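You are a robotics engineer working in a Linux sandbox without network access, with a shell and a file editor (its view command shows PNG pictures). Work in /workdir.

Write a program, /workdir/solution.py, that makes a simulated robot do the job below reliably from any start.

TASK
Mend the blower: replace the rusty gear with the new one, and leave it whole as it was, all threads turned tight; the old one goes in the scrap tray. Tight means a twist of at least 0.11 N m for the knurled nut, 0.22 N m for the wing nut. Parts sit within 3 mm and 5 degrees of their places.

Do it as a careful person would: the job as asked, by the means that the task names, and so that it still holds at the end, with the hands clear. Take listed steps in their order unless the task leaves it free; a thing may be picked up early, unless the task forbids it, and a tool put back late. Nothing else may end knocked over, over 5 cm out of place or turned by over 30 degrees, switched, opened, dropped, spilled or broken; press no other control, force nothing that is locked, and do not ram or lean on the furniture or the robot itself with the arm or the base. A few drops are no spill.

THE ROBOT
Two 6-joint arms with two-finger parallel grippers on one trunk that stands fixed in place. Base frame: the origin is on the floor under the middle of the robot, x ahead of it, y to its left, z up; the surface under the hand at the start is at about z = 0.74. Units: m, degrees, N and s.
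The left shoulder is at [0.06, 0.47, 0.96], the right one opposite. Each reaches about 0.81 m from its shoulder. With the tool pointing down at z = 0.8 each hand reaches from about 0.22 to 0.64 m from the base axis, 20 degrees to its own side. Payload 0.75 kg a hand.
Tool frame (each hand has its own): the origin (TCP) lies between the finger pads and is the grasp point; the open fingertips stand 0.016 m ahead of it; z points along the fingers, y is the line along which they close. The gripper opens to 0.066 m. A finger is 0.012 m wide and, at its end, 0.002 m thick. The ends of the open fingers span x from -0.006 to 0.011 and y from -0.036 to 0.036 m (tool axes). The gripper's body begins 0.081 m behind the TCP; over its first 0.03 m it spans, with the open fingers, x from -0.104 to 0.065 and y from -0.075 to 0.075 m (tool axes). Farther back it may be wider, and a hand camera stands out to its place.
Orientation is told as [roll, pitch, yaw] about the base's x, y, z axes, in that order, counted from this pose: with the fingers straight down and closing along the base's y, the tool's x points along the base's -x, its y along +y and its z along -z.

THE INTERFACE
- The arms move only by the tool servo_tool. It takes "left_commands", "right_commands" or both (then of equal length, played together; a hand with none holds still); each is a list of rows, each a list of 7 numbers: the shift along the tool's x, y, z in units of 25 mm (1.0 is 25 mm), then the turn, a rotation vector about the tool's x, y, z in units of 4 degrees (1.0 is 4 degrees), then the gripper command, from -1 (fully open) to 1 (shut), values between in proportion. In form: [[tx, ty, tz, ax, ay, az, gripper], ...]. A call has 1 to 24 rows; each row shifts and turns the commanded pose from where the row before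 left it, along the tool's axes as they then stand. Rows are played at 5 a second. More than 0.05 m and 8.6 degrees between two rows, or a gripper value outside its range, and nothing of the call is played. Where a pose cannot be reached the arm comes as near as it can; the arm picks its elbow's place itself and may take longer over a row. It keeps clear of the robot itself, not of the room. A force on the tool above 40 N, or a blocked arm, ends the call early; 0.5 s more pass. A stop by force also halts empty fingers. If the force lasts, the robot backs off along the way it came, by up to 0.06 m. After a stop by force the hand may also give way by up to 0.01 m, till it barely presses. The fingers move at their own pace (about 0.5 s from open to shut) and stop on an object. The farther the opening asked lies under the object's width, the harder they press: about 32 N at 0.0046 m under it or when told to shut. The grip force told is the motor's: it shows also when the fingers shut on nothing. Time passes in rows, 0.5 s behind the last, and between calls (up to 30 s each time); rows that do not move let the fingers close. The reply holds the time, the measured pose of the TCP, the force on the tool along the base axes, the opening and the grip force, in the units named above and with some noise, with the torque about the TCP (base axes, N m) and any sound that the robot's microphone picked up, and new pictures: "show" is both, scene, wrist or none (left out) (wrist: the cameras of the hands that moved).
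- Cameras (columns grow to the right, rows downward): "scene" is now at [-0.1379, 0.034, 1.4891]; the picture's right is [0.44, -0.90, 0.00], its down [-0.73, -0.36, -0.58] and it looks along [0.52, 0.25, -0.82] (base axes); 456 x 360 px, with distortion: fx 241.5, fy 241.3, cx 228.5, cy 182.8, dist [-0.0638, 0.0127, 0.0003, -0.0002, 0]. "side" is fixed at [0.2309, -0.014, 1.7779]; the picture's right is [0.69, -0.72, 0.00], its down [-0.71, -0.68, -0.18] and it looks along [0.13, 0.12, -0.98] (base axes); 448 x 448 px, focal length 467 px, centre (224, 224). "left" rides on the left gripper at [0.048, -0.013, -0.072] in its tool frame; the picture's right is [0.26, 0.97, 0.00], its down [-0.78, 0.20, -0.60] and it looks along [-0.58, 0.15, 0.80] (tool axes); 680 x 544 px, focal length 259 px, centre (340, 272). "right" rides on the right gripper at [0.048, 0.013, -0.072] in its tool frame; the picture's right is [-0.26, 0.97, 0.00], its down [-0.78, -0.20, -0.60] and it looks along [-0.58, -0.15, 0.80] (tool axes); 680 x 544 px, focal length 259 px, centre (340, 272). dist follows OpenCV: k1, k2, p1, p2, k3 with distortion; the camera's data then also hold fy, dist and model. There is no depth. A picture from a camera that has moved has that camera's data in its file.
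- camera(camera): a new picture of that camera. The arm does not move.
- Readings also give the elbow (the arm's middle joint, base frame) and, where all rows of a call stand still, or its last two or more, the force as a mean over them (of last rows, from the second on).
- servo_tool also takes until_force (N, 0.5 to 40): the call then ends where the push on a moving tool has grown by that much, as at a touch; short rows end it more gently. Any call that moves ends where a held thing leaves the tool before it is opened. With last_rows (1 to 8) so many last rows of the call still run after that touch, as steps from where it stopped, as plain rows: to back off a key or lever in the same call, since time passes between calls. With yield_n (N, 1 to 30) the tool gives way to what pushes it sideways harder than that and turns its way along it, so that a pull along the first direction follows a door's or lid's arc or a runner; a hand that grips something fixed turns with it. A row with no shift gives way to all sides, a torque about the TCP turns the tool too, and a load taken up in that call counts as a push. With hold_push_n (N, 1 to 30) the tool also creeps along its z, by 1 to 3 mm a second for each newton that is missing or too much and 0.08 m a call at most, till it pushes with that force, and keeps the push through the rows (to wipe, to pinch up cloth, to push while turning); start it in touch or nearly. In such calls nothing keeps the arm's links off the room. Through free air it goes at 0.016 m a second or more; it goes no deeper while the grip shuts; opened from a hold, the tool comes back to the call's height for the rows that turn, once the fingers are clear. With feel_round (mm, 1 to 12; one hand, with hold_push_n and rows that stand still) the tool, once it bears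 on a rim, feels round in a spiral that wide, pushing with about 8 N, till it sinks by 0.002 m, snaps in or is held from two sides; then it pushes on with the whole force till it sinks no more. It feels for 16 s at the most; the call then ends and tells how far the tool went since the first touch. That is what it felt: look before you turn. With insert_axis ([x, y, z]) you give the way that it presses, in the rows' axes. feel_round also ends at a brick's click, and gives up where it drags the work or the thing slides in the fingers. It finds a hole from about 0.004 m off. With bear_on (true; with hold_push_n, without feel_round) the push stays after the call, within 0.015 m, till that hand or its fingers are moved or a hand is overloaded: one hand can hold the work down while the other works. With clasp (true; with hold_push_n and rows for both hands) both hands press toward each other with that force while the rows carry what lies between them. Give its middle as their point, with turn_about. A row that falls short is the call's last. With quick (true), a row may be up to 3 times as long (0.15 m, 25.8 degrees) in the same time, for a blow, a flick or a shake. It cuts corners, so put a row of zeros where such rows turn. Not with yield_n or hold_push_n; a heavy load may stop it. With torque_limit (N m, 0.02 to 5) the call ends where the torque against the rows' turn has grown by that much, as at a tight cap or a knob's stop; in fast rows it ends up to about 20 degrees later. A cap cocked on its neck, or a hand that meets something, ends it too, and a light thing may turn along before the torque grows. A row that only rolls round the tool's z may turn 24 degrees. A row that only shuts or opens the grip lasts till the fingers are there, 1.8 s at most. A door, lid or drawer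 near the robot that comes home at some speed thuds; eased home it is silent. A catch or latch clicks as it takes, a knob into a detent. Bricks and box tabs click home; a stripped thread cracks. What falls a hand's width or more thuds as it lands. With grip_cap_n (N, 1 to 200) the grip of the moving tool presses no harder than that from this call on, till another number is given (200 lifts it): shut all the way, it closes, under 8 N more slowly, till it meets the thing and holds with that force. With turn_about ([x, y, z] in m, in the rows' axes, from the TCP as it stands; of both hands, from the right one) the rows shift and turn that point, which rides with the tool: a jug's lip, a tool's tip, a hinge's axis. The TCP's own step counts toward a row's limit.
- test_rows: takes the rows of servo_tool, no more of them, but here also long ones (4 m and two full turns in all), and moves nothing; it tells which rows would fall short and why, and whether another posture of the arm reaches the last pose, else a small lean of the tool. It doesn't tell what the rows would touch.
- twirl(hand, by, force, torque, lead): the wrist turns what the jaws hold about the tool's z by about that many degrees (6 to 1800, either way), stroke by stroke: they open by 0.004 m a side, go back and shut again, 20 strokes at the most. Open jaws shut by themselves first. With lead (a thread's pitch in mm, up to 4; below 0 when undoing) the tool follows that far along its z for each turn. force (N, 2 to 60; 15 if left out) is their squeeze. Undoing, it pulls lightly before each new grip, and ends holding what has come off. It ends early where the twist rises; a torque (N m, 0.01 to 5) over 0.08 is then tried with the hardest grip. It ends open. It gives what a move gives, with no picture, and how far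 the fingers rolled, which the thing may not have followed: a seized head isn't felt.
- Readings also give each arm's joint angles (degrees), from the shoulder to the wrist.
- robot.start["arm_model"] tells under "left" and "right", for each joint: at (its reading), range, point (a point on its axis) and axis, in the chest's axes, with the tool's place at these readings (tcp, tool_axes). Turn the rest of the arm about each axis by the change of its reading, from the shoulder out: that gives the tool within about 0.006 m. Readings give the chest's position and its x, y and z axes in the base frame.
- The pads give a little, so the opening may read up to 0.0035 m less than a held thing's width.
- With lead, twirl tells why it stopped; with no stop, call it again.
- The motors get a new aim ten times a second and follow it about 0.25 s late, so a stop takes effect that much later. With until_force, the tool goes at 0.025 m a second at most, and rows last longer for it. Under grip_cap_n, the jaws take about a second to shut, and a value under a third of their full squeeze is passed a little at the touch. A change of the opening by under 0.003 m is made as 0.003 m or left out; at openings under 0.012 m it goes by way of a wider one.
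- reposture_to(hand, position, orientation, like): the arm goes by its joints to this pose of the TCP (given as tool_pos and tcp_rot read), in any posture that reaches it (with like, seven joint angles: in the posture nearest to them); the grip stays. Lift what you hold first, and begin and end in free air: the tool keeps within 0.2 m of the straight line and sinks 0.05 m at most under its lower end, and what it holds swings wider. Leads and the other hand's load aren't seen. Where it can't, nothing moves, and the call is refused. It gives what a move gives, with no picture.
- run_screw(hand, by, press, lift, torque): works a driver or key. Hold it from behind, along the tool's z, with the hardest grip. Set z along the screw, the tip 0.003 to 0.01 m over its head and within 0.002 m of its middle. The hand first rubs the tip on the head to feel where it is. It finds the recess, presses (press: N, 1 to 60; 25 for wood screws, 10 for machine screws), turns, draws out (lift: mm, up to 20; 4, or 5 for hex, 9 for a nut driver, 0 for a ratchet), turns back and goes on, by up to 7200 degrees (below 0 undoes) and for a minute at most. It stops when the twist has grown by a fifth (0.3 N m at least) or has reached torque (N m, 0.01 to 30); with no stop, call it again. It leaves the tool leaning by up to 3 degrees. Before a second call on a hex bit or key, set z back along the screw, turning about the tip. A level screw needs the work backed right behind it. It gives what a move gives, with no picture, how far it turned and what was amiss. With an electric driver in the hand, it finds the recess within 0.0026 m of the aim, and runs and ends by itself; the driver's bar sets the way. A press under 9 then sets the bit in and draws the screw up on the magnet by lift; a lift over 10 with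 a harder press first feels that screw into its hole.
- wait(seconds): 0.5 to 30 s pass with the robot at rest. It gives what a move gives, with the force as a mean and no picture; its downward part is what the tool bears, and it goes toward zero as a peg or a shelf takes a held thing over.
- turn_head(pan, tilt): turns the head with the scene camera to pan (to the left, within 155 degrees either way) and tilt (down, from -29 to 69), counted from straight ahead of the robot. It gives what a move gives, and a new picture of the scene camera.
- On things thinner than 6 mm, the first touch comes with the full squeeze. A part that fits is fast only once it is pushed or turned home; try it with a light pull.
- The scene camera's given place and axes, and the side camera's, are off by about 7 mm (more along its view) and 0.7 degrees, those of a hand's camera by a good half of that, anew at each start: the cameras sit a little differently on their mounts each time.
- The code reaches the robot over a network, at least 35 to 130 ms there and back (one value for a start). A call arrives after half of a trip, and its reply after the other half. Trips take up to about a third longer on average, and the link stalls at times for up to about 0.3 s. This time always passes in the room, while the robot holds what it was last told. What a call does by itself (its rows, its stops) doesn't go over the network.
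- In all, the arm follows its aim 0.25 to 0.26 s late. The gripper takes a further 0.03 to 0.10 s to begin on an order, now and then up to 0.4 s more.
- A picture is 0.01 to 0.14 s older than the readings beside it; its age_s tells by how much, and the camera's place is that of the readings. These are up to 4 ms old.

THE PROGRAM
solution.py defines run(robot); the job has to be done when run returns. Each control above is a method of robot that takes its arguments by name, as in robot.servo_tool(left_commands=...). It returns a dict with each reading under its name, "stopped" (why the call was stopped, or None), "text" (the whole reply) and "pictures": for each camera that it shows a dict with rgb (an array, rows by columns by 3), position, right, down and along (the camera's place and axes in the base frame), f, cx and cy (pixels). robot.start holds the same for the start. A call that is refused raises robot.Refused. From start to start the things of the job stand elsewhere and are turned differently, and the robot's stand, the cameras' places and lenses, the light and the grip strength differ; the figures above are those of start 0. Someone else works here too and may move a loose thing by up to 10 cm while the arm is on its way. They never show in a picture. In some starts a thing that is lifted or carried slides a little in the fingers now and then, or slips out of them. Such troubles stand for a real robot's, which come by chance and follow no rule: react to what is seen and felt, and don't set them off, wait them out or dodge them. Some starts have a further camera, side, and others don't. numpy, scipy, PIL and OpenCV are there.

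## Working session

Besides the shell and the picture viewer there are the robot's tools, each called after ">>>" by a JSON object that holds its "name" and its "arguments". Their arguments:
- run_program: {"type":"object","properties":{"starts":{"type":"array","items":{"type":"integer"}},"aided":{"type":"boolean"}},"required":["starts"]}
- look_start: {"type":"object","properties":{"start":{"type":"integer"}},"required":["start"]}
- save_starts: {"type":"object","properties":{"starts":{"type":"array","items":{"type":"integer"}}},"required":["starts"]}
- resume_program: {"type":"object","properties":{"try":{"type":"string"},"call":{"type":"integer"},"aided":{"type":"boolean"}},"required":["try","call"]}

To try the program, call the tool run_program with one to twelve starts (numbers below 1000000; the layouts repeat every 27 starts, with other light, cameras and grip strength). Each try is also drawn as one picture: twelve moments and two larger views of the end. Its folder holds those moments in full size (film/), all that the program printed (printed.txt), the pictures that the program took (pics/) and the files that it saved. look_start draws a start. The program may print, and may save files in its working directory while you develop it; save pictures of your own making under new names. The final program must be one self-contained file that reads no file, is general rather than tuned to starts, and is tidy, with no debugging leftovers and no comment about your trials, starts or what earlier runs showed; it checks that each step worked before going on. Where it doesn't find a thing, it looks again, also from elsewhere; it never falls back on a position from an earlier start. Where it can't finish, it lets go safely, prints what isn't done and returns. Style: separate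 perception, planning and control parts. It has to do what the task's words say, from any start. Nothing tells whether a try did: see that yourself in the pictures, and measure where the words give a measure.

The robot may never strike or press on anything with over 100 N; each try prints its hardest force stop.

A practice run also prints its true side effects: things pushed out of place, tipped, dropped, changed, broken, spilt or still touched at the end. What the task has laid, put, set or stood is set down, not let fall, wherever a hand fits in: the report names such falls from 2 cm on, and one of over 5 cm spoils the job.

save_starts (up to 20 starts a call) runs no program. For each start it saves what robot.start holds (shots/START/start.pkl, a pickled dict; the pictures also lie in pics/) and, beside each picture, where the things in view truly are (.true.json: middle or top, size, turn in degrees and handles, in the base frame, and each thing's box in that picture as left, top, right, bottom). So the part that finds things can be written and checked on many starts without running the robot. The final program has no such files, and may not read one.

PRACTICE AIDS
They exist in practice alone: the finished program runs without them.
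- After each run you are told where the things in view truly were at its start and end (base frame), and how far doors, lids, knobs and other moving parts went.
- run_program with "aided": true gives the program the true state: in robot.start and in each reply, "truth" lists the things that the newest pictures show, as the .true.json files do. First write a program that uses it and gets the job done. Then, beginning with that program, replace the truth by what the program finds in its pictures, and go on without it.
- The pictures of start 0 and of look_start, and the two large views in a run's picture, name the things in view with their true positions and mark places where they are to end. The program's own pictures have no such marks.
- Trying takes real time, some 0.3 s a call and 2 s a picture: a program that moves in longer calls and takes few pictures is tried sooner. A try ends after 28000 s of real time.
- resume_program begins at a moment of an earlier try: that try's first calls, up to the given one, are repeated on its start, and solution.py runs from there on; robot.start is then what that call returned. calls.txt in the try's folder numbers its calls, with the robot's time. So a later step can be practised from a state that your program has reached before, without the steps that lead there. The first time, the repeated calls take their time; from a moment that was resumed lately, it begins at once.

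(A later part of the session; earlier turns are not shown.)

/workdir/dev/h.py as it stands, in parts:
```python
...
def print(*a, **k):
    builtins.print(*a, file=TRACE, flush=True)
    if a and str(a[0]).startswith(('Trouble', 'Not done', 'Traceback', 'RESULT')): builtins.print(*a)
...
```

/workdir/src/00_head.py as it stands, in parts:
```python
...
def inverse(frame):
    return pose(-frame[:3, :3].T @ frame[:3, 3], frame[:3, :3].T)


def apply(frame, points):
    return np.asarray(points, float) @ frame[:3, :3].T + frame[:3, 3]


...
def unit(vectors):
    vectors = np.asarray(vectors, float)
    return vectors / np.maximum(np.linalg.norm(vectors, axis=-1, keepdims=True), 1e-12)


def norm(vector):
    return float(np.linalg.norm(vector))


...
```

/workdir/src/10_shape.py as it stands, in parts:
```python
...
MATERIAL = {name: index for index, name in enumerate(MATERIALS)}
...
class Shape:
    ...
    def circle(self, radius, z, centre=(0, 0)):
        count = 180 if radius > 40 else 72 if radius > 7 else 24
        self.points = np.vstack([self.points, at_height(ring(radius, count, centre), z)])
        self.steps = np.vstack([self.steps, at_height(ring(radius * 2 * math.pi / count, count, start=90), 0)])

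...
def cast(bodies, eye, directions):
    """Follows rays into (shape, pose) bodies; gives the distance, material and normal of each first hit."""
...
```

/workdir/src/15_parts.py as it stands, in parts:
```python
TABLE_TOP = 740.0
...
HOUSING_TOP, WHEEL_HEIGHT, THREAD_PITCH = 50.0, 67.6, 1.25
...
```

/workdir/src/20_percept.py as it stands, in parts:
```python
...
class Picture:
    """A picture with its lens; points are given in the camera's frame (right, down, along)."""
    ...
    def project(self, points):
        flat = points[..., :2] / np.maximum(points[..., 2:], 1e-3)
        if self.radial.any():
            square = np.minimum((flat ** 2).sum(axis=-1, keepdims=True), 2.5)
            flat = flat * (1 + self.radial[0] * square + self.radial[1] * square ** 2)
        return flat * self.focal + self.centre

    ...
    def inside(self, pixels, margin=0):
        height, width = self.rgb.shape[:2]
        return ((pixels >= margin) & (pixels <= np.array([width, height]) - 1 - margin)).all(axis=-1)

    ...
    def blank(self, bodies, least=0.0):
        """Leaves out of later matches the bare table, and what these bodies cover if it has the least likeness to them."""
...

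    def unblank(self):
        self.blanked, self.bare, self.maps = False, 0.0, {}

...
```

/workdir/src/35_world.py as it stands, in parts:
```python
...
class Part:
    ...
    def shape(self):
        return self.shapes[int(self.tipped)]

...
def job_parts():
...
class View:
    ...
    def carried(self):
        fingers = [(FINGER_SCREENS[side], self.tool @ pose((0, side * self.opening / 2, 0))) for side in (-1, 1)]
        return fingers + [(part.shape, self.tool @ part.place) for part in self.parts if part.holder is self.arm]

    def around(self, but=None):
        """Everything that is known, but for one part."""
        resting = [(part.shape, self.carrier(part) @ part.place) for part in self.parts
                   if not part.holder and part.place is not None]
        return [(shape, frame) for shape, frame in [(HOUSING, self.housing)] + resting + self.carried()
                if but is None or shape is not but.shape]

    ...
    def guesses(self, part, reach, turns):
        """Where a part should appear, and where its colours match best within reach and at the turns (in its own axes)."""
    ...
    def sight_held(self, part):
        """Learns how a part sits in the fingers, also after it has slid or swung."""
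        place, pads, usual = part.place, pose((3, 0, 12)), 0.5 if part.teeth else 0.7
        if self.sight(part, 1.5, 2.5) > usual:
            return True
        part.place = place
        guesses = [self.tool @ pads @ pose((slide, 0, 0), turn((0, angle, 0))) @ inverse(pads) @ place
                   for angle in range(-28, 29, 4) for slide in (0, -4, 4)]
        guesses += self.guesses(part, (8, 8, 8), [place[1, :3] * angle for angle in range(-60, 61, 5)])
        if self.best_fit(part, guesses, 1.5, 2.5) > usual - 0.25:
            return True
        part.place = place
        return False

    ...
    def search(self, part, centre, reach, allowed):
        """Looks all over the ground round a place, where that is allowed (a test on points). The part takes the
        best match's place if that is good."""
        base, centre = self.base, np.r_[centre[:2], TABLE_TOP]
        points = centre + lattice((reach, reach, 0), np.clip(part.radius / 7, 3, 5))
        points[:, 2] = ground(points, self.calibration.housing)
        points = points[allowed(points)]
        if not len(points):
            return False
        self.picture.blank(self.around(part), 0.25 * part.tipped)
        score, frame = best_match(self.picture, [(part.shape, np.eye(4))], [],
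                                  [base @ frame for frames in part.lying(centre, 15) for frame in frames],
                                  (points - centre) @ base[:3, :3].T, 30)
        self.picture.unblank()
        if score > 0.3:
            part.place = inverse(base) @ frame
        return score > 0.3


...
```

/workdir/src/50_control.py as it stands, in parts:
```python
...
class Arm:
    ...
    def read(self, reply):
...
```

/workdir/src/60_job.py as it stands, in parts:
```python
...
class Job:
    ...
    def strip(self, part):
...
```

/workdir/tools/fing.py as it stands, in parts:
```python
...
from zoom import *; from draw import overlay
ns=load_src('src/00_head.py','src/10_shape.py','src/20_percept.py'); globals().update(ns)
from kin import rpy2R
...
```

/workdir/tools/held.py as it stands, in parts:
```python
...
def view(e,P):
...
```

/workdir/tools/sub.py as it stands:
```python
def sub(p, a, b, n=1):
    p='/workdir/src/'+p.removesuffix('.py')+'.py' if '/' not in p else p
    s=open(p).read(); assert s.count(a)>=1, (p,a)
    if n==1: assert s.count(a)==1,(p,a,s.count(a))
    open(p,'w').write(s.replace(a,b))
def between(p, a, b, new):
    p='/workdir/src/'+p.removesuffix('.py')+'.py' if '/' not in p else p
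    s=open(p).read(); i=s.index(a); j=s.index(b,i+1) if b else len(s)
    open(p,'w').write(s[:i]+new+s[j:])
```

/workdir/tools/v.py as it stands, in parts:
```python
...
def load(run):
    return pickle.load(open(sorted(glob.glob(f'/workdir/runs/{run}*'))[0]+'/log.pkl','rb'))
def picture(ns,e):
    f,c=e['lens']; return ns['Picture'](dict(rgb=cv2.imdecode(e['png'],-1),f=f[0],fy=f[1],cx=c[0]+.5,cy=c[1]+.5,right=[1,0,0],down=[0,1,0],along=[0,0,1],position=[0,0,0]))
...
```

View /workdir/out/a.png

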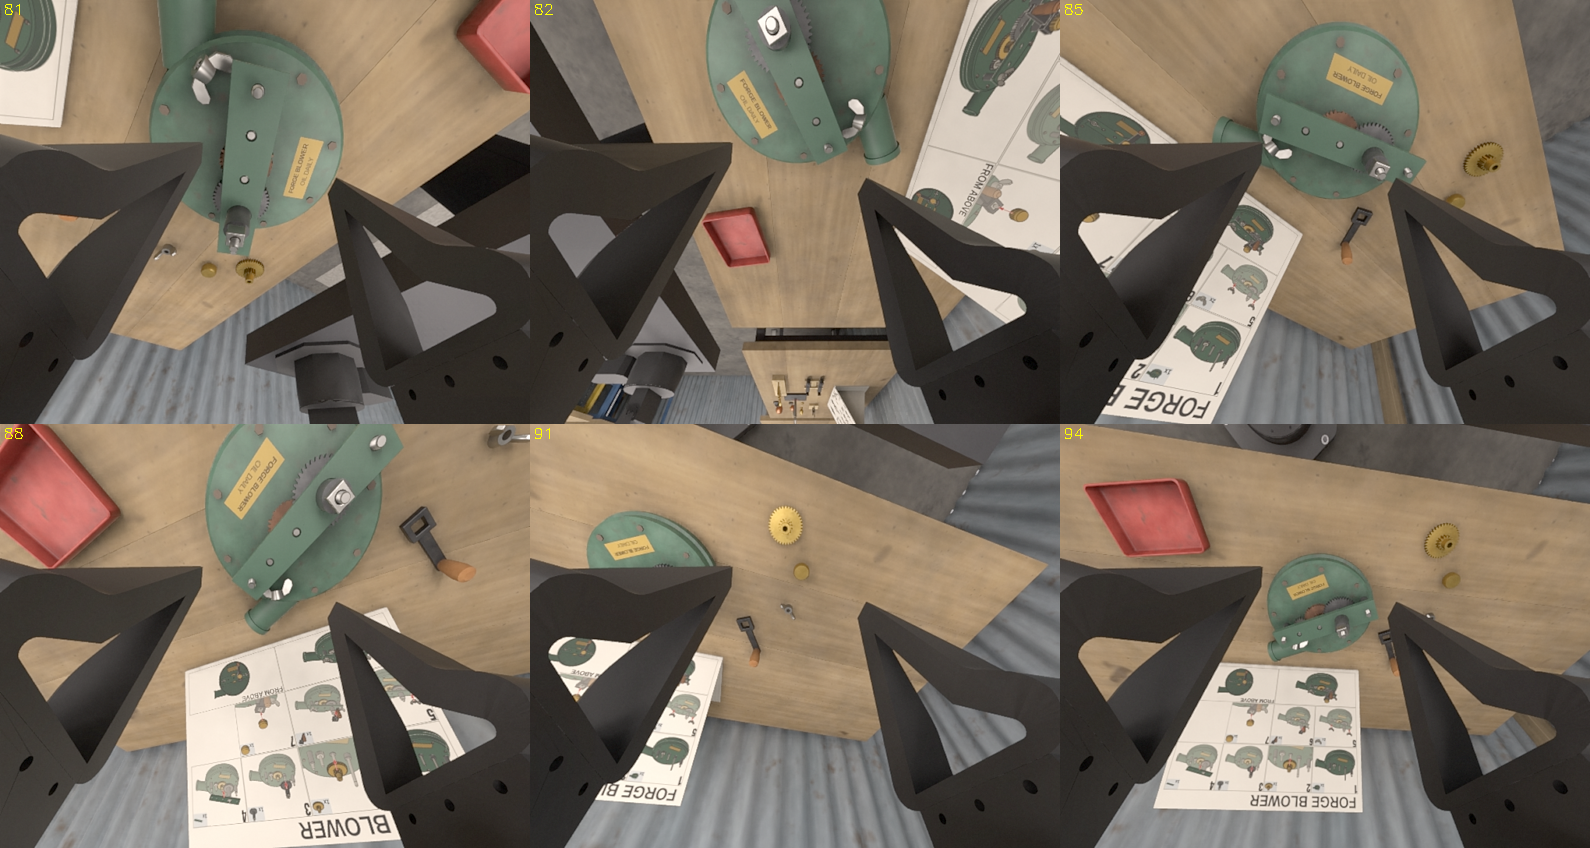

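```bash
cd /workdir; cat tools/held.py | head -40; sed -n 1,45p src/10_shape.py; ls tools; cat tools/rec4.py
```

```text
import sys,time; sys.path.insert(0,'/workdir/tools')
from v import *
ns=NS(); globals().update({k:v for k,v in ns.items() if not k.startswith('__')})
np.set_printoptions(precision=1,suppress=True,linewidth=200)
class Cal: pass
class A: pass
def view(e,P):
    v=View.__new__(View); v.picture=picture(ns,e); v.opening=e['opening']; v.arm=A(); v.parts=list(P.values())
    class V(View): tool=e['tool']; base=e['base']; housing=e['housing']
    v.__class__=V
    for k,p in P.items():
        p.mounted=False; p.holder=None; p.place=None
        if k in e['parts']:
            if k in e['held']: p.holder=v.arm; p.place=inverse(e['tool'])@e['parts'][k]
            else: p.place=inverse(e['base'])@e['parts'][k]
    return v
if __name__=='__main__':
  P=job_parts(); import collections; S=collections.defaultdict(list)
  for run in sorted(glob.glob('runs/054*')):
    L=pickle.load(open(run+'/log.pkl','rb'))
    for i,e in enumerate(L):
        if not e['held'] or (i%2==0 and "11" not in run): continue
        k=e['held'][0]; p=P[k]; v=view(e,P); p0=p.place; s=v.sight(p,1.5,2.5); S[k].append(s)
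        if s<(0.5 if p.teeth else 0.7):
            p.place=p0; t=time.time(); r=v.sight_held(p); t=time.time()-t; d=difference(p.place,p0); s2=v.sight(p,1.5,2.5)
            name='wing nut' if 'wing' in p.name else p.name; b=inverse(e['base'])@e['tool']@p.place
            T=sorted([x for x in e['truth'] if x['name']==name],key=lambda x:norm(np.array(x['centre'])*1000-b[:3,3]))
            print(run[-7:],i,k,'%.2f -> %.2f'%(s,s2),r,d,'tilt %.1f true'%tilt_of(b),T and T[0]['tilt'],'%.1fs'%t)
  for k in S: print(k,len(S[k]),np.percentile(S[k],[5,25,50,75])*100)


# ======================================================================================
# Shapes
# ======================================================================================

# How each material looks beside the wooden table top: the shift of its hue, as log(red / green) and
# log(blue / green), how far that may stray, and its least and greatest relative brightness.
TABLE_HUE = (0.15, -0.29)
MATERIALS = {
    'table': (0.0, 0.0, 0.08, 0.3, 1.6), 'green': (-0.39, 0.13, 0.12, 0.15, 1.4),
    'label': (0.03, -0.34, 0.13, 0.4, 1.8), 'bolt': (-0.10, 0.21, 0.13, 0.15, 2.0),
    'steel': (-0.14, 0.26, 0.10, 0.15, 2.5), 'iron': (-0.15, 0.29, 0.10, 0.05, 1.0),
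    'brass': (0.05, -0.46, 0.17, 0.15, 2.8), 'rust': (0.13, 0.08, 0.12, 0.15, 1.2),
    'handle': (0.27, -0.2, 0.15, 0.2, 1.8), 'red': (0.75, 0.3, 0.25, 0.2, 1.6),
    'paper': (-0.11, 0.18, 0.07, 1.3, 4.0), 'finger': (-0.15, 0.26, 0.12, 0.01, 0.45),
    'mirror': (-0.08, 0.06, 1.0, 0.15, 1.3), 'hole': (0.0, 0.0, 9.0, 0.01, 9.0), 'unknown': (0.0, 0.0, 9.0, 0.01, 9.0),
}
MATERIAL = {name: index for index, name in enumerate(MATERIALS)}
LOOKS = np.array(list(MATERIALS.values()))


class Shape:
    """A rigid body: convex solids, which hide things, and the edges that show in a picture."""

    def __init__(self):
        self.solids, self.cones = [], []
        self.corners, self.points, self.steps = np.zeros((3, 0, 3))

    def solid(self, corners, material):
        corners = np.asarray(corners, float)
        planes = np.unique(ConvexHull(corners).equations.round(6), axis=0)
        centre = corners.mean(axis=0)
        radius = np.linalg.norm(corners - centre, axis=1).max()
        self.solids.append((planes, MATERIAL[material], centre, radius))
        if material != 'unknown':
            self.corners = np.vstack([self.corners, corners])

    def line(self, start, end, spacing=1.2):
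        start, end = np.asarray(start, float), np.asarray(end, float)
        count = max(1, int(norm(end - start) / spacing + 0.37))
        step = (end - start) / count
        self.points = np.vstack([self.points, start + np.outer(np.arange(count) + 0.5, step)])
        self.steps = np.vstack([self.steps, np.tile(step, (count, 1))])

common.py
crop.py
dr.py
dr2.py
draw.py
ex.py
fing.py
geofit.py
held.py
lay.py
ld.py
lead.py
lead2.py
mk.sh
mont.py
ortho.py
parts_fit.py
pin.py
plot.py
rec.py
rec2.py
rec3.py
rec4.py
sfm.py
show.py
sq.py
srch.py
st.py
st2.py
sub.py
summ.py
tr.sh
v.py
zc.py
zoom.py
zw.py
import sys,time; sys.path.insert(0,'/workdir/tools')
from held import *
PP=[job_parts(),job_parts()]
def hyps(es,key,c):
    V=[view(e,P) for e,P in zip(es,PP)]; part=PP[0][key]
    for P in PP: P[key].place=None
    part.tipped=True; pt=np.array(c,float); pt[2]=ground(pt,inverse(es[0]['base'])@es[0]['housing'])
    R=Recogniser(V,part); out=[]; fit=R.fit
    R.fit=lambda f:(out.append(fit(f)),out[-1])[1]
    ok=R.recognise(pt); part.tipped=False
    return ok,out,part
def err(d,part,b):
    c,yaw,tilt,_=d['truth'][0]; t=tilt_of(b); dt=t-tilt
    if d['name']=='bridge': dt=min(dt,180-t-tilt,key=abs)
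    return norm(apply(b,part.middle)-np.array(c)*1000),dt
if __name__=='__main__':
  a,b=map(int,sys.argv[1:3])
  for run,i in [('056_start0',17),('056_start0',20),('056_start3',17),('056_start3',21)][a::b]:
    L=load(run); e=L[i]; c=apply(inverse(e['base'])@e['parts']['knurl'],PP[0]['knurl'].middle)
    ok,out,part=hyps(L[i-1:i+1],'knurl',c); print(run,i,['%.0f:%.1f'%(tilt_of(f),s) for s,f,g in sorted(out,key=lambda x:-x[0])[:3]],flush=True)
  D=pickle.load(open('out/drops.pkl','rb'))
  for n in list(range(len(D)))[a::b]:
    d=D[n]; c=np.array(d['truth'][0][0])*1000; ok,out,part=hyps(d['views'][-2:],d['name'],c+np.r_[np.random.default_rng(n).uniform(-5,5,2),0]); out.sort(key=lambda x:-x[0])
    E=[err(d,part,f) for s,f,g in out]; good=[x[0]<7 and abs(x[1])<9 for x in E]
    wrong=max([s for (s,f,g),x in zip(out,E) if abs(x[1])>30],default=0)
    if not(good[0] and ok) or wrong>0.85*out[0][0]: print(n,d['name'],d['truth'][0][2],ok,'ok' if good[0] else 'ALT' if any(good) else 'BAD','e%.1f %.0f score %.1f wrong %.1f'%(*E[0],out[0][0],wrong),flush=True)
```

```bash
cd /workdir; cat > tools/srch2.py <<'E'
import sys,time; sys.path.insert(0,'/workdir/tools')
from held import *
P=job_parts()
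def cases():
    for run in sorted(glob.glob('runs/05[567]_*')):
        try: L=pickle.load(open(run+'/log.pkl','rb'))
        except Exception: continue
        import re
        for m in re.finditer(r'#(\d+) search (.*?) (True|False) ([\d.-]+) (\[.*?\])?',open(run+'/trace.txt').read()):
            if int(m.group(1))<len(L): yield run[5:],int(m.group(1)),m.group(2),float(m.group(4)),m.group(5),L[int(m.group(1))]
if __name__=='__main__':
  for run,i,name,score,at,e in cases():
    key=[k for k,p in P.items() if p.name==name][0]; part=P[key]
    T=[x for x in e['truth'] or [] if x['name']==('wing nut' if 'wing' in name else name)]
    if 'wing' in name:
        other=inverse(e['base'])@e['parts']['inner' if key=='outer' else 'outer']
        T=[x for x in T if norm(np.array(x['centre'])*1000-other[:3,3])>22]
    if not T: print(run,i,key,'not in view','found %.2f'%score,at); continue
    c=np.array(T[0]['centre'])*1000; off=norm(np.array(at.strip('[]').split(),float)-c[:2]) if at else -1
    print(run,i,key,'true',c.round(),'tilt',T[0]['tilt'],'found %.2f'%score,'off %.0f'%off,'' if 0<=off<50 else 'MISS')
E
python tools/srch2.py | grep -E "MISS|not in" | cut -c1-120 | awk '{k=$1 $3; n[k]++; if(n[k]<=3) print}'; python tools/srch2.py | grep -vE "MISS|not in" | awk '{print $3, $(NF-2)}' | sort | awk '{a[$1]=a[$1]" "$2} END{for(k in a) print k, a[k]}'
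```

```text
056_start0 34 crank true [490. 375. 755.] tilt 87 found 0.64 off 58 MISS
057_start0 47 inner true [343. 277. 747.] tilt 101 found 0.52 off 310 MISS
057_start0 50 inner true [343. 277. 747.] tilt 101 found 0.47 off 307 MISS
057_start0 53 inner true [343. 277. 747.] tilt 101 found 0.41 off 301 MISS
057_start0 82 outer true [523. 172. 797.] tilt 114 found 0.49 off 148 MISS
057_start0 85 outer true [523. 172. 797.] tilt 114 found 0.47 off 214 MISS
057_start0 88 outer true [523. 172. 797.] tilt 114 found 0.48 off 187 MISS
057_start1 21 crank true [344. 307. 755.] tilt 87 found 0.56 off 57 MISS
057_start1 26 crank true [344. 308. 755.] tilt 87 found 0.59 off 57 MISS
057_start1 31 crank true [345. 308. 755.] tilt 87 found 0.55 off 57 MISS
057_start1 88 wheel true [457. 340. 784.] tilt 4 found 0.47 off 185 MISS
057_start2 21 crank true [365. 257. 755.] tilt 87 found 0.66 off 52 MISS
057_start3 54 crank true [420. 302. 755.] tilt 87 found 0.72 off 50 MISS
057_start3 118 inner true [348. 351. 752.] tilt 0 found 0.45 off 161 MISS
057_start3 167 bridge true [516. 426. 759.] tilt 90 found 0.38 off 287 MISS
057_start5 15 knurl true [-416.  321.   15.] tilt 90 found 0.31 off 889 MISS
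057_start5 18 knurl true [-416.  321.   15.] tilt 90 found 0.09 off -1 MISS
057_start5 19 knurl true [-416.  321.   15.] tilt 90 found 0.09 off -1 MISS
057_start5 93 outer true [402. 222. 767.] tilt 30 found 0.49 off 131 MISS
057_start5 96 outer true [402. 222. 767.] tilt 30 found 0.42 off 234 MISS
057_start5 99 outer true [402. 222. 767.] tilt 30 found 0.46 off 147 MISS
inner  0.44 0.52 0.54 0.56 0.58 0.63 0.68 0.68 0.78
knurl  0.52 0.61 0.62 0.63 0.65 0.66 0.67 0.68 0.69 0.71 0.73 0.74 0.75 0.76 0.76 0.76 0.77 0.79 0.79 0.80 0.81
wheel  0.47 0.71 0.75 0.80
new  0.33 0.58 0.74 0.80 0.80
crank  0.56 0.61 0.63 0.66 0.69 0.71 0.71 0.71 0.74 0.76 0.78
bridge  0.40 0.47 0.68 0.72 0.79
rusty  0.41 0.41 0.47 0.50 0.50 0.60 0.63 0.65 0.65 0.66
outer  0.46 0.51 0.59 0.67
```

```bash
cd /workdir; PYTHONPATH=tools python - <<'E'
from sub import *
sub('20_percept','''    def unblank(self):
''','''    def blank_wide(self, width):
        """Also leaves out whatever else is wider than so many pixels."""
        other = (~self.blanked & (self.bare < 0.25)).astype(np.uint8)
        self.blanked |= cv2.dilate(cv2.erode(cv2.medianBlur(other, 5), np.ones((width, width))), np.ones((width + 8, width + 8))) > 0

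    def unblank(self):
''')
sub('35_world','''        self.picture.blank(self.around(part), 0.25 * part.tipped)
''','''        self.picture.blank(self.around(part), 0.25 * part.tipped)
        breadth, height = np.median(np.ptp(part.shape.corners, axis=0)) + 25, inverse(base)[2, 3] - TABLE_TOP - HOUSING_TOP
        self.picture.blank_wide(int(self.picture.focal[0] * breadth / height))
''')
sub('35_world','''        guesses += self.guesses(part, (8, 8, 8), [place[1, :3] * angle for angle in range(-60, 61, 5)])
''','''        spins = [(0, 0, angle) for angle in range(-40, 41, 5) if part.period == 180]
        guesses += self.guesses(part, (8, 8, 8), [place[1, :3] * angle for angle in range(-60, 61, 5)] + spins)
''')
E
cat > tools/srch3.py <<'E'
import sys,time; sys.path.insert(0,'/workdir/tools')
from srch2 import *
a,b=map(int,sys.argv[1:3]); seen={}
bm=ns['best_match']; S=[0]
def bm2(*x,**k):
    r=bm(*x,**k); S[0]=r[0]; return r
ns['best_match']=bm2; wide=Picture.blank_wide
todo=[]
for run,i,name,score,at,e in cases():
    key=[k for k,p in P.items() if p.name==name][0]
    T=[x for x in e['truth'] or [] if x['name']==('wing nut' if 'wing' in name else name)]
    if 'wing' in name:
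        other=inverse(e['base'])@e['parts']['inner' if key=='outer' else 'outer']
        T=[x for x in T if norm(np.array(x['centre'])*1000-other[:3,3])>22]
    if not T or T[0]['centre'][2]<0.7: continue
    seen[run,key]=seen.get((run,key),0)+1
    if seen[run,key]<=(4 if 'wing' in name else 1): todo.append((run,i,key,T[0],e))
for run,i,key,T,e in todo[a::b]:
    part=P[key]; c=np.array(T['centre'])*1000; out=[]
    v=view(e,P); v.calibration=Cal(); v.calibration.housing=inverse(e['base'])@e['housing']
    for k,p in P.items(): p.tipped=k in e.get('tipped',[])
    px=v.picture.project(apply(e['base'],c)); hid=np.isfinite(cast(v.carried(),np.zeros(3),unit(apply(e['base'],[c])))[0][0]) or not v.picture.inside(px,5)
    if hid: continue
    for w in (0,1):
        Picture.blank_wide=wide if w else lambda s,x:None
        part.tipped=True; part.place=None
        r=v.search(part,c+(30,-20,0),210,lambda p:(p[:,0]>195)&(p[:,0]<690))
        out.append('%.2f off %3.0f'%(S[0],norm((apply(part.place,part.middle)-c)[:2]) if r else -1))
    print(run,i,key,T['tilt'],c.round(),out,flush=True)
E
(python tools/srch3.py 0 2 > /tmp/a0.txt 2>&1 &  python tools/srch3.py 1 2 > /tmp/a1.txt 2>&1; wait); sort /tmp/a0.txt /tmp/a1.txt
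```

```text
056_start0 15 knurl 0 [531. 327. 748.] ['0.80 off  11', '0.80 off  11']
056_start0 34 crank 87 [490. 375. 755.] ['0.60 off  10', '0.60 off  10']
056_start1 15 knurl 0 [426. 364. 748.] ['0.78 off  12', '0.78 off  12']
056_start2 15 knurl 0 [384. 300. 748.] ['0.70 off   2', '0.70 off   2']
056_start3 15 knurl 0 [435. 231. 748.] ['0.67 off   5', '0.67 off   5']
056_start3 34 crank 0 [416. 299. 769.] ['0.51 off   5', '0.51 off   5']
057_start0 15 knurl 90 [581. 417. 755.] ['0.70 off  14', '0.70 off  14']
057_start0 29 crank 0 [555. 394. 769.] ['0.71 off  15', '0.71 off  15']
057_start0 56 inner 101 [343. 277. 747.] ['0.68 off   7', '0.68 off   7']
057_start0 82 outer 114 [523. 172. 797.] ['0.52 off 155', '0.48 off  11']
057_start0 85 outer 114 [523. 172. 797.] ['0.47 off 216', '0.50 off 184']
057_start0 88 outer 114 [523. 172. 797.] ['0.48 off 189', '0.48 off 189']
057_start1 105 rusty 17 [409. 437. 763.] ['0.59 off  10', '0.59 off  10']
057_start1 121 new 126 [491. 102. 806.] ['0.61 off  10', '0.61 off  10']
057_start1 15 knurl 0 [392. 247. 748.] ['0.75 off   9', '0.75 off   9']
057_start1 21 crank 87 [344. 307. 755.] ['0.57 off  10', '0.56 off  10']
057_start1 58 inner 0 [360. 239. 752.] ['0.53 off   8', '0.53 off   8']
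057_start1 76 outer 0 [449. 369. 752.] ['0.52 off  11', '0.52 off 312']
057_start1 82 bridge 180 [508. 301. 744.] ['0.65 off   7', '0.65 off   7']
057_start1 88 wheel 4 [457. 340. 784.] ['0.54 off   8', '0.54 off   8']
057_start2 15 knurl 0 [427. 291. 748.] ['0.77 off   6', '0.77 off   6']
057_start2 21 crank 87 [365. 257. 755.] ['0.61 off   7', '0.61 off   7']
057_start3 102 inner 114 [350. 258. 747.] ['0.73 off   1', '0.73 off   1']
057_start3 110 inner 114 [355. 353. 747.] ['0.59 off   4', '0.59 off   4']
057_start3 118 inner 0 [348. 351. 752.] ['0.52 off   1', '0.52 off   1']
057_start3 145 outer 101 [443. 225. 747.] ['0.62 off   4', '0.62 off   4']
057_start3 15 knurl 180 [485. 205. 748.] ['0.63 off   4', '0.63 off   4']
057_start3 153 outer 0 [403. 409. 752.] ['0.53 off 165', '0.49 off   6']
057_start3 159 bridge 147 [426. 326. 754.] ['0.47 off   7', '0.47 off   7']
057_start3 184 wheel 0 [350. 426. 774.] ['0.79 off   4', '0.79 off   4']
057_start3 190 rusty 12 [373. 466. 761.] ['0.64 off   7', '0.64 off   7']
057_start3 214 new 0 [418. 234. 757.] ['0.74 off   5', '0.74 off   5']
057_start3 54 crank 87 [420. 302. 755.] ['0.61 off   7', '0.61 off   7']
057_start3 97 inner 114 [350. 258. 747.] ['0.75 off   1', '0.75 off   1']
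057_start5 102 outer 30 [402. 222. 767.] ['0.48 off 175', '0.34 off 181']
057_start5 288 bridge 0 [392. 382. 744.] ['0.80 off   5', '0.80 off   5']
057_start5 294 wheel 8 [481. 331. 778.] ['0.72 off   6', '0.72 off   6']
057_start5 300 rusty 127 [542. 337. 756.] ['0.54 off   8', '0.54 off   8']
057_start5 54 crank 0 [381. 210. 769.] ['0.68 off   5', '0.68 off   5']
057_start5 73 inner 0 [324. 232. 752.] ['0.60 off   7', '0.60 off   7']
057_start5 93 outer 30 [402. 222. 767.] ['0.46 off 134', '0.53 off 241']
057_start5 96 outer 30 [402. 222. 767.] ['0.47 off 249', '0.50 off 259']
057_start5 99 outer 30 [402. 222. 767.] ['0.47 off 144', '0.47 off 234']
057_start7 15 knurl 0 [273. 288. 748.] ['0.49 off   4', '0.49 off   4']
057_start7 21 crank 0 [347. 230. 769.] ['0.68 off   7', '0.68 off   7']
057_start7 39 inner 0 [365. 320. 752.] ['0.65 off   5', '0.65 off   5']
```

```bash
cd /workdir; cat > /tmp/bl.py <<'E'
import sys; sys.path.insert(0,'tools')
from srch2 import *
ims=[]
for run,i,key in [('057_start0',85,'outer'),('057_start0',88,'outer'),('057_start1',76,'outer'),('057_start5',93,'outer'),('057_start5',96,'outer'),('057_start5',99,'outer')]:
    e=load(run)[i]; v=view(e,P); v.calibration=Cal(); v.calibration.housing=inverse(e['base'])@e['housing']; part=P[key]; part.tipped=True; part.place=None
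    T=[x for x in e['truth'] if x['name']=='wing nut']; other=inverse(e['base'])@e['parts']['inner']; T=[x for x in T if norm(np.array(x['centre'])*1000-other[:3,3])>22]; c=np.array(T[0]['centre'])*1000
    ub=Picture.unblank; Picture.unblank=lambda s:None
    v.search(part,c+(30,-20,0),210,lambda p:(p[:,0]>195)&(p[:,0]<690)); Picture.unblank=ub
    im=v.picture.rgb.astype(np.uint8)[...,::-1].copy(); m=cv2.cvtColor((v.picture.maps[MATERIAL['steel']]*255).astype(np.uint8),cv2.COLOR_GRAY2BGR)
    for x in(im,m):
        cv2.circle(x,tuple(v.picture.project(apply(e['base'],c)).astype(int)),28,(0,255,0),1); cv2.circle(x,tuple(v.picture.project(apply(e['base']@part.place,part.middle)).astype(int)),28,(0,0,255),1)
    ims.append(cv2.resize(np.hstack([im,m]),None,fx=.62,fy=.62,interpolation=cv2.INTER_AREA))
cv2.imwrite('out/a.png',np.vstack([np.hstack(ims[i:i+2]) for i in(0,2,4)]))
E
python /tmp/bl.py
```

```text
(no output)
```

View /workdir/out/a.png

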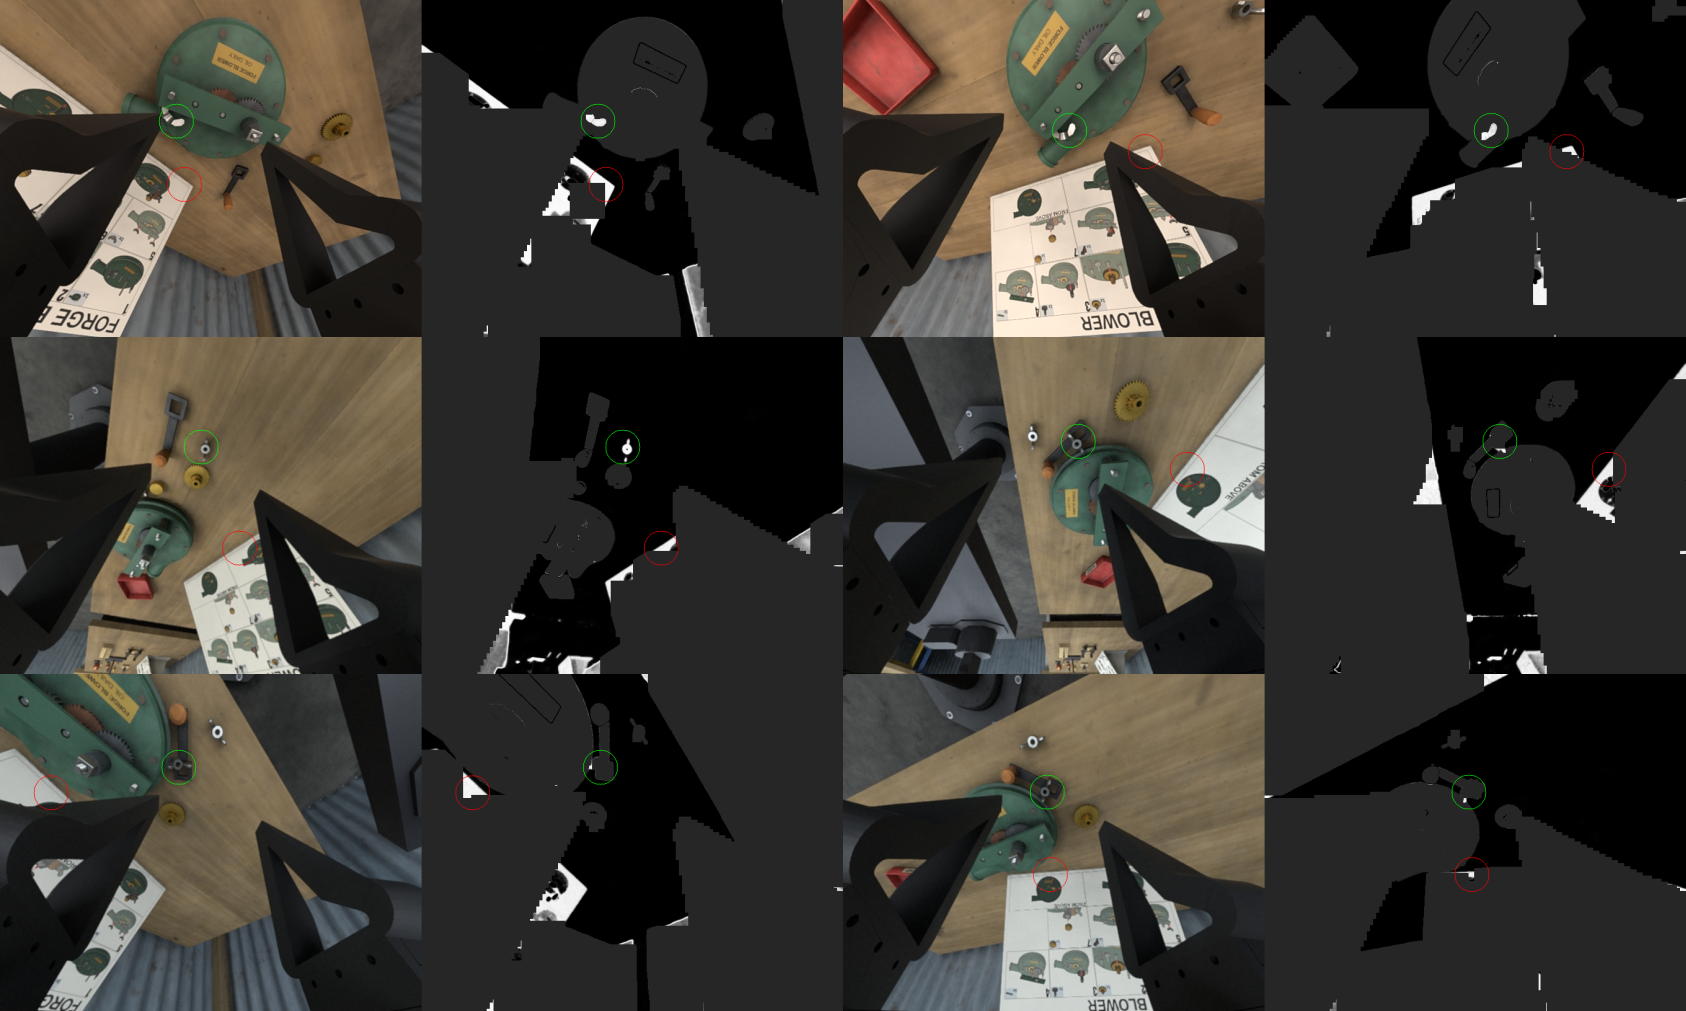

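```bash
cd /workdir; ls; wc -l src/*; cat tools/mk.sh; cat src/00_head* src/10_shape*
```

```text
dev
old
out
pics
runs
shots
solution.py
src
start0
tools
   108 src/00_head.py
   131 src/10_shape.py
   133 src/15_parts.py
   259 src/20_percept.py
   159 src/30_kin.py
   337 src/35_world.py
   215 src/40_plan.py
   218 src/50_control.py
   463 src/55_skills.py
   142 src/57_nuts.py
   101 src/60_job.py
  2266 total
#!/bin/bash
cd /workdir; cat src/*.py "$@" > solution.py; python -c "import ast;ast.parse(open('solution.py').read())"; wc -l solution.py
"""Mend the forge blower: strip it down, swap the rusty gear for the new one and build it up again.

Lengths are in millimetres and angles in degrees; a pose is a 4 x 4 matrix.
The parts of this file: geometry, shapes, perception, planning, control, and the job itself.
"""
import math
from collections import namedtuple
from functools import partial
from itertools import product

import cv2
import numpy as np
from scipy.ndimage import distance_transform_edt
from scipy.spatial import ConvexHull
from scipy.spatial.transform import Rotation


# ======================================================================================
# Geometry
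# ======================================================================================

UP = np.array([0.0, 0.0, 1.0])
TOOL_DOWN = np.diag([-1.0, 1.0, -1.0])


def pose(position=(0, 0, 0), rotation=None):
    out = np.eye(4)
    out[:3, 3] = position
    if rotation is not None:
        out[:3, :3] = rotation
    return out


def turn(vector):
    return Rotation.from_rotvec(np.asarray(vector, float), degrees=True).as_matrix()


def turn_vector(rotation):
    return Rotation.from_matrix(rotation[:3, :3]).as_rotvec(degrees=True)


def upright(x, y, z, yaw=0.0):
    return pose((x, y, z), turn((0, 0, yaw)))


def inverse(frame):
    return pose(-frame[:3, :3].T @ frame[:3, 3], frame[:3, :3].T)


def apply(frame, points):
    return np.asarray(points, float) @ frame[:3, :3].T + frame[:3, 3]


def nudged(frame, step):
    """The frame shifted by step[:3] and turned about its own origin by step[3:], in its parent's axes."""
    return pose(frame[:3, 3] + step[:3], turn(step[3:]) @ frame[:3, :3])


def difference(frame, reference):
    """The step that nudges the reference into the frame."""
    return np.r_[frame[:3, 3] - reference[:3, 3], turn_vector(frame[:3, :3] @ reference[:3, :3].T)]


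def yaw_of(frame):
    return math.degrees(math.atan2(frame[1, 0] - frame[0, 1], frame[0, 0] + frame[1, 1]))


def tool_at(position, heading):
    """The pose of a tool that points straight down."""
    return pose(position, turn((0, 0, heading)) @ TOOL_DOWN)


def heading_of(tool):
    return yaw_of(tool[:3, :3] @ TOOL_DOWN)


def raised(frame, height):
    return pose(frame[:3, 3] + UP * height, frame[:3, :3])


def tilt_of(frame):
    return math.degrees(math.acos(np.clip(frame[2, 2], -1, 1)))


def wrap(angle, period=360.0):
    return (angle + period / 2) % period - period / 2


def unit(vectors):
    vectors = np.asarray(vectors, float)
    return vectors / np.maximum(np.linalg.norm(vectors, axis=-1, keepdims=True), 1e-12)


def norm(vector):
    return float(np.linalg.norm(vector))


def ring(radius, count, centre=(0, 0), start=0.0):
    angles = np.radians(start + np.arange(count) * 360.0 / count)
    return np.c_[np.cos(angles), np.sin(angles)] * radius + centre


def rectangle(x0, x1, y0, y1):
    return np.array([[x0, y0], [x1, y0], [x1, y1], [x0, y1]], float)


def at_height(outline, z):
    return np.c_[outline, np.full(len(outline), float(z))]


# ======================================================================================
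# Shapes
# ======================================================================================

# How each material looks beside the wooden table top: the shift of its hue, as log(red / green) and
# log(blue / green), how far that may stray, and its least and greatest relative brightness.
TABLE_HUE = (0.15, -0.29)
MATERIALS = {
    'table': (0.0, 0.0, 0.08, 0.3, 1.6), 'green': (-0.39, 0.13, 0.12, 0.15, 1.4),
    'label': (0.03, -0.34, 0.13, 0.4, 1.8), 'bolt': (-0.10, 0.21, 0.13, 0.15, 2.0),
    'steel': (-0.14, 0.26, 0.10, 0.15, 2.5), 'iron': (-0.15, 0.29, 0.10, 0.05, 1.0),
    'brass': (0.05, -0.46, 0.17, 0.15, 2.8), 'rust': (0.13, 0.08, 0.12, 0.15, 1.2),
    'handle': (0.27, -0.2, 0.15, 0.2, 1.8), 'red': (0.75, 0.3, 0.25, 0.2, 1.6),
    'paper': (-0.11, 0.18, 0.07, 1.3, 4.0), 'finger': (-0.15, 0.26, 0.12, 0.01, 0.45),
    'mirror': (-0.08, 0.06, 1.0, 0.15, 1.3), 'hole': (0.0, 0.0, 9.0, 0.01, 9.0), 'unknown': (0.0, 0.0, 9.0, 0.01, 9.0),
}
MATERIAL = {name: index for index, name in enumerate(MATERIALS)}
LOOKS = np.array(list(MATERIALS.values()))


class Shape:
    """A rigid body: convex solids, which hide things, and the edges that show in a picture."""

    def __init__(self):
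        self.solids, self.cones = [], []
        self.corners, self.points, self.steps = np.zeros((3, 0, 3))

    def solid(self, corners, material):
        corners = np.asarray(corners, float)
        planes = np.unique(ConvexHull(corners).equations.round(6), axis=0)
        centre = corners.mean(axis=0)
        radius = np.linalg.norm(corners - centre, axis=1).max()
        self.solids.append((planes, MATERIAL[material], centre, radius))
        if material != 'unknown':
            self.corners = np.vstack([self.corners, corners])

    def line(self, start, end, spacing=1.2):
        start, end = np.asarray(start, float), np.asarray(end, float)
        count = max(1, int(norm(end - start) / spacing + 0.37))
        step = (end - start) / count
        self.points = np.vstack([self.points, start + np.outer(np.arange(count) + 0.5, step)])
        self.steps = np.vstack([self.steps, np.tile(step, (count, 1))])

    def loop(self, corners, spacing=1.2):
        for start, end in zip(corners, np.roll(corners, -1, axis=0)):
            self.line(start, end, spacing)

    def circle(self, radius, z, centre=(0, 0)):
        count = 180 if radius > 40 else 72 if radius > 7 else 24
        self.points = np.vstack([self.points, at_height(ring(radius, count, centre), z)])
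        self.steps = np.vstack([self.steps, at_height(ring(radius * 2 * math.pi / count, count, start=90), 0)])

    def prism(self, outline, z0, z1, material, edges=True, spacing=1.2):
        low, high = at_height(outline, z0), at_height(outline, z1)
        self.solid(np.vstack([low, high]), material)
        if edges:
            self.loop(high, spacing)
        if edges and z1 - z0 > 1:
            self.loop(low, spacing)
            for start, end in zip(low, high):
                self.line(start, end, spacing)

    def lathe(self, profile, material, centre=(0, 0), edges=True):
        """A body of revolution about a vertical axis; the profile lists (radius, z) from the bottom up."""
        for (r0, z0), (r1, z1) in zip(profile, profile[1:]):
            if z1 > z0:
                sides = 48 if r0 > 40 else 24 if r0 > 7 else 12
                self.solid(np.vstack([at_height(ring(r0, sides, centre), z0),
                                      at_height(ring(r1, sides, centre), z1)]), material)
                if edges:
                    self.cones.append((*centre, r0, z0, r1, z1))
        for radius, z in profile if edges else ():
            self.circle(radius, z, centre)

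    def hole(self, radius, z, centre=(0, 0), material='hole'):
        """A round patch on a level face: the mouth of a hole, or a face that looks unlike the body's sides."""
        lift = 0.05 if material == 'hole' else 0.02
        self.prism(ring(radius, 24, centre), z - 0.1, z + lift, material, edges=False)
        self.circle(radius, z, centre)

    def cog(self, teeth, z0, z1, material, underside, module=1.5):
        root, tip = module * (teeth / 2 - 1.25), module * (teeth / 2 + 1)
        tooth = np.array([[root - 0.1, -0.97 * module], [tip, -0.36 * module], [tip, 0.36 * module], [root - 0.1, 0.97 * module]])
        self.lathe([(root, z0), (root, z1)], material, edges=False)
        outline = []
        for angle in np.arange(teeth) * 360 / teeth:
            outline.extend(turned := tooth @ turn((0, 0, angle))[:2, :2].T)
            self.prism(turned, z0, z1, material, edges=False)
        self.loop(at_height(outline, z1), 1.5)
        if underside:
            self.loop(at_height(outline, z0), 1.5)
            self.hole(4.3, z0 + 0.05)

    def edges(self, eye):
        """Points on the edges and the steps along them, with the outlines of the cones as seen from the eye."""
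        points, steps = [self.points], [self.steps]
        for x, y, r0, z0, r1, z1 in self.cones:
            radius = r0 + (r1 - r0) * (eye[2] - z0) / (z1 - z0)
            spread = math.acos(np.clip(radius / max(math.hypot(eye[0] - x, eye[1] - y), 1e-6), -1, 1))
            count = max(1, int((z1 - z0) / 1.2 + 0.37))
            for side in (-spread, spread):
                angle = math.atan2(eye[1] - y, eye[0] - x) + side
                out = np.array([math.cos(angle), math.sin(angle)])
                step = np.r_[out * (r1 - r0), z1 - z0] / count
                points.append(np.r_[out * r0 + (x, y), z0] + np.outer(np.arange(count) + 0.5, step))
                steps.append(np.tile(step * (0.05 < spread < math.pi - 0.05), (count, 1)))
        return np.vstack(points), np.vstack(steps)


def cast(bodies, eye, directions):
    """Follows rays into (shape, pose) bodies; gives the distance, material and normal of each first hit."""
    distance = np.full(len(directions), np.inf)
    material = np.full(len(directions), MATERIAL['table'])
    normal = np.tile(UP, (len(directions), 1))
    for shape, frame in bodies:
        origin, rays = apply(inverse(frame), eye), directions @ frame[:3, :3]
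        for planes, kind, centre, radius in shape.solids:
            offset = centre - origin
            near = np.flatnonzero(offset @ offset - (rays @ offset) ** 2 < radius ** 2)
            if not len(near):
                continue
            slope = rays[near] @ planes[:, :3].T
            crossing = -(planes[:, :3] @ origin + planes[:, 3]) / np.where(np.abs(slope) < 1e-9, 1e-9, slope)
            entries = np.where(slope <= -1e-9, crossing, -np.inf)
            enter, leave = entries.max(axis=1), np.where(slope > -1e-9, crossing, np.inf).min(axis=1)
            hit = (enter < leave) & (enter > 0) & (enter < distance[near])
            distance[near[hit]], material[near[hit]] = enter[hit], kind
            normal[near[hit]] = planes[entries[hit].argmax(axis=1), :3] @ frame[:3, :3].T
    return distance, material, normal
```

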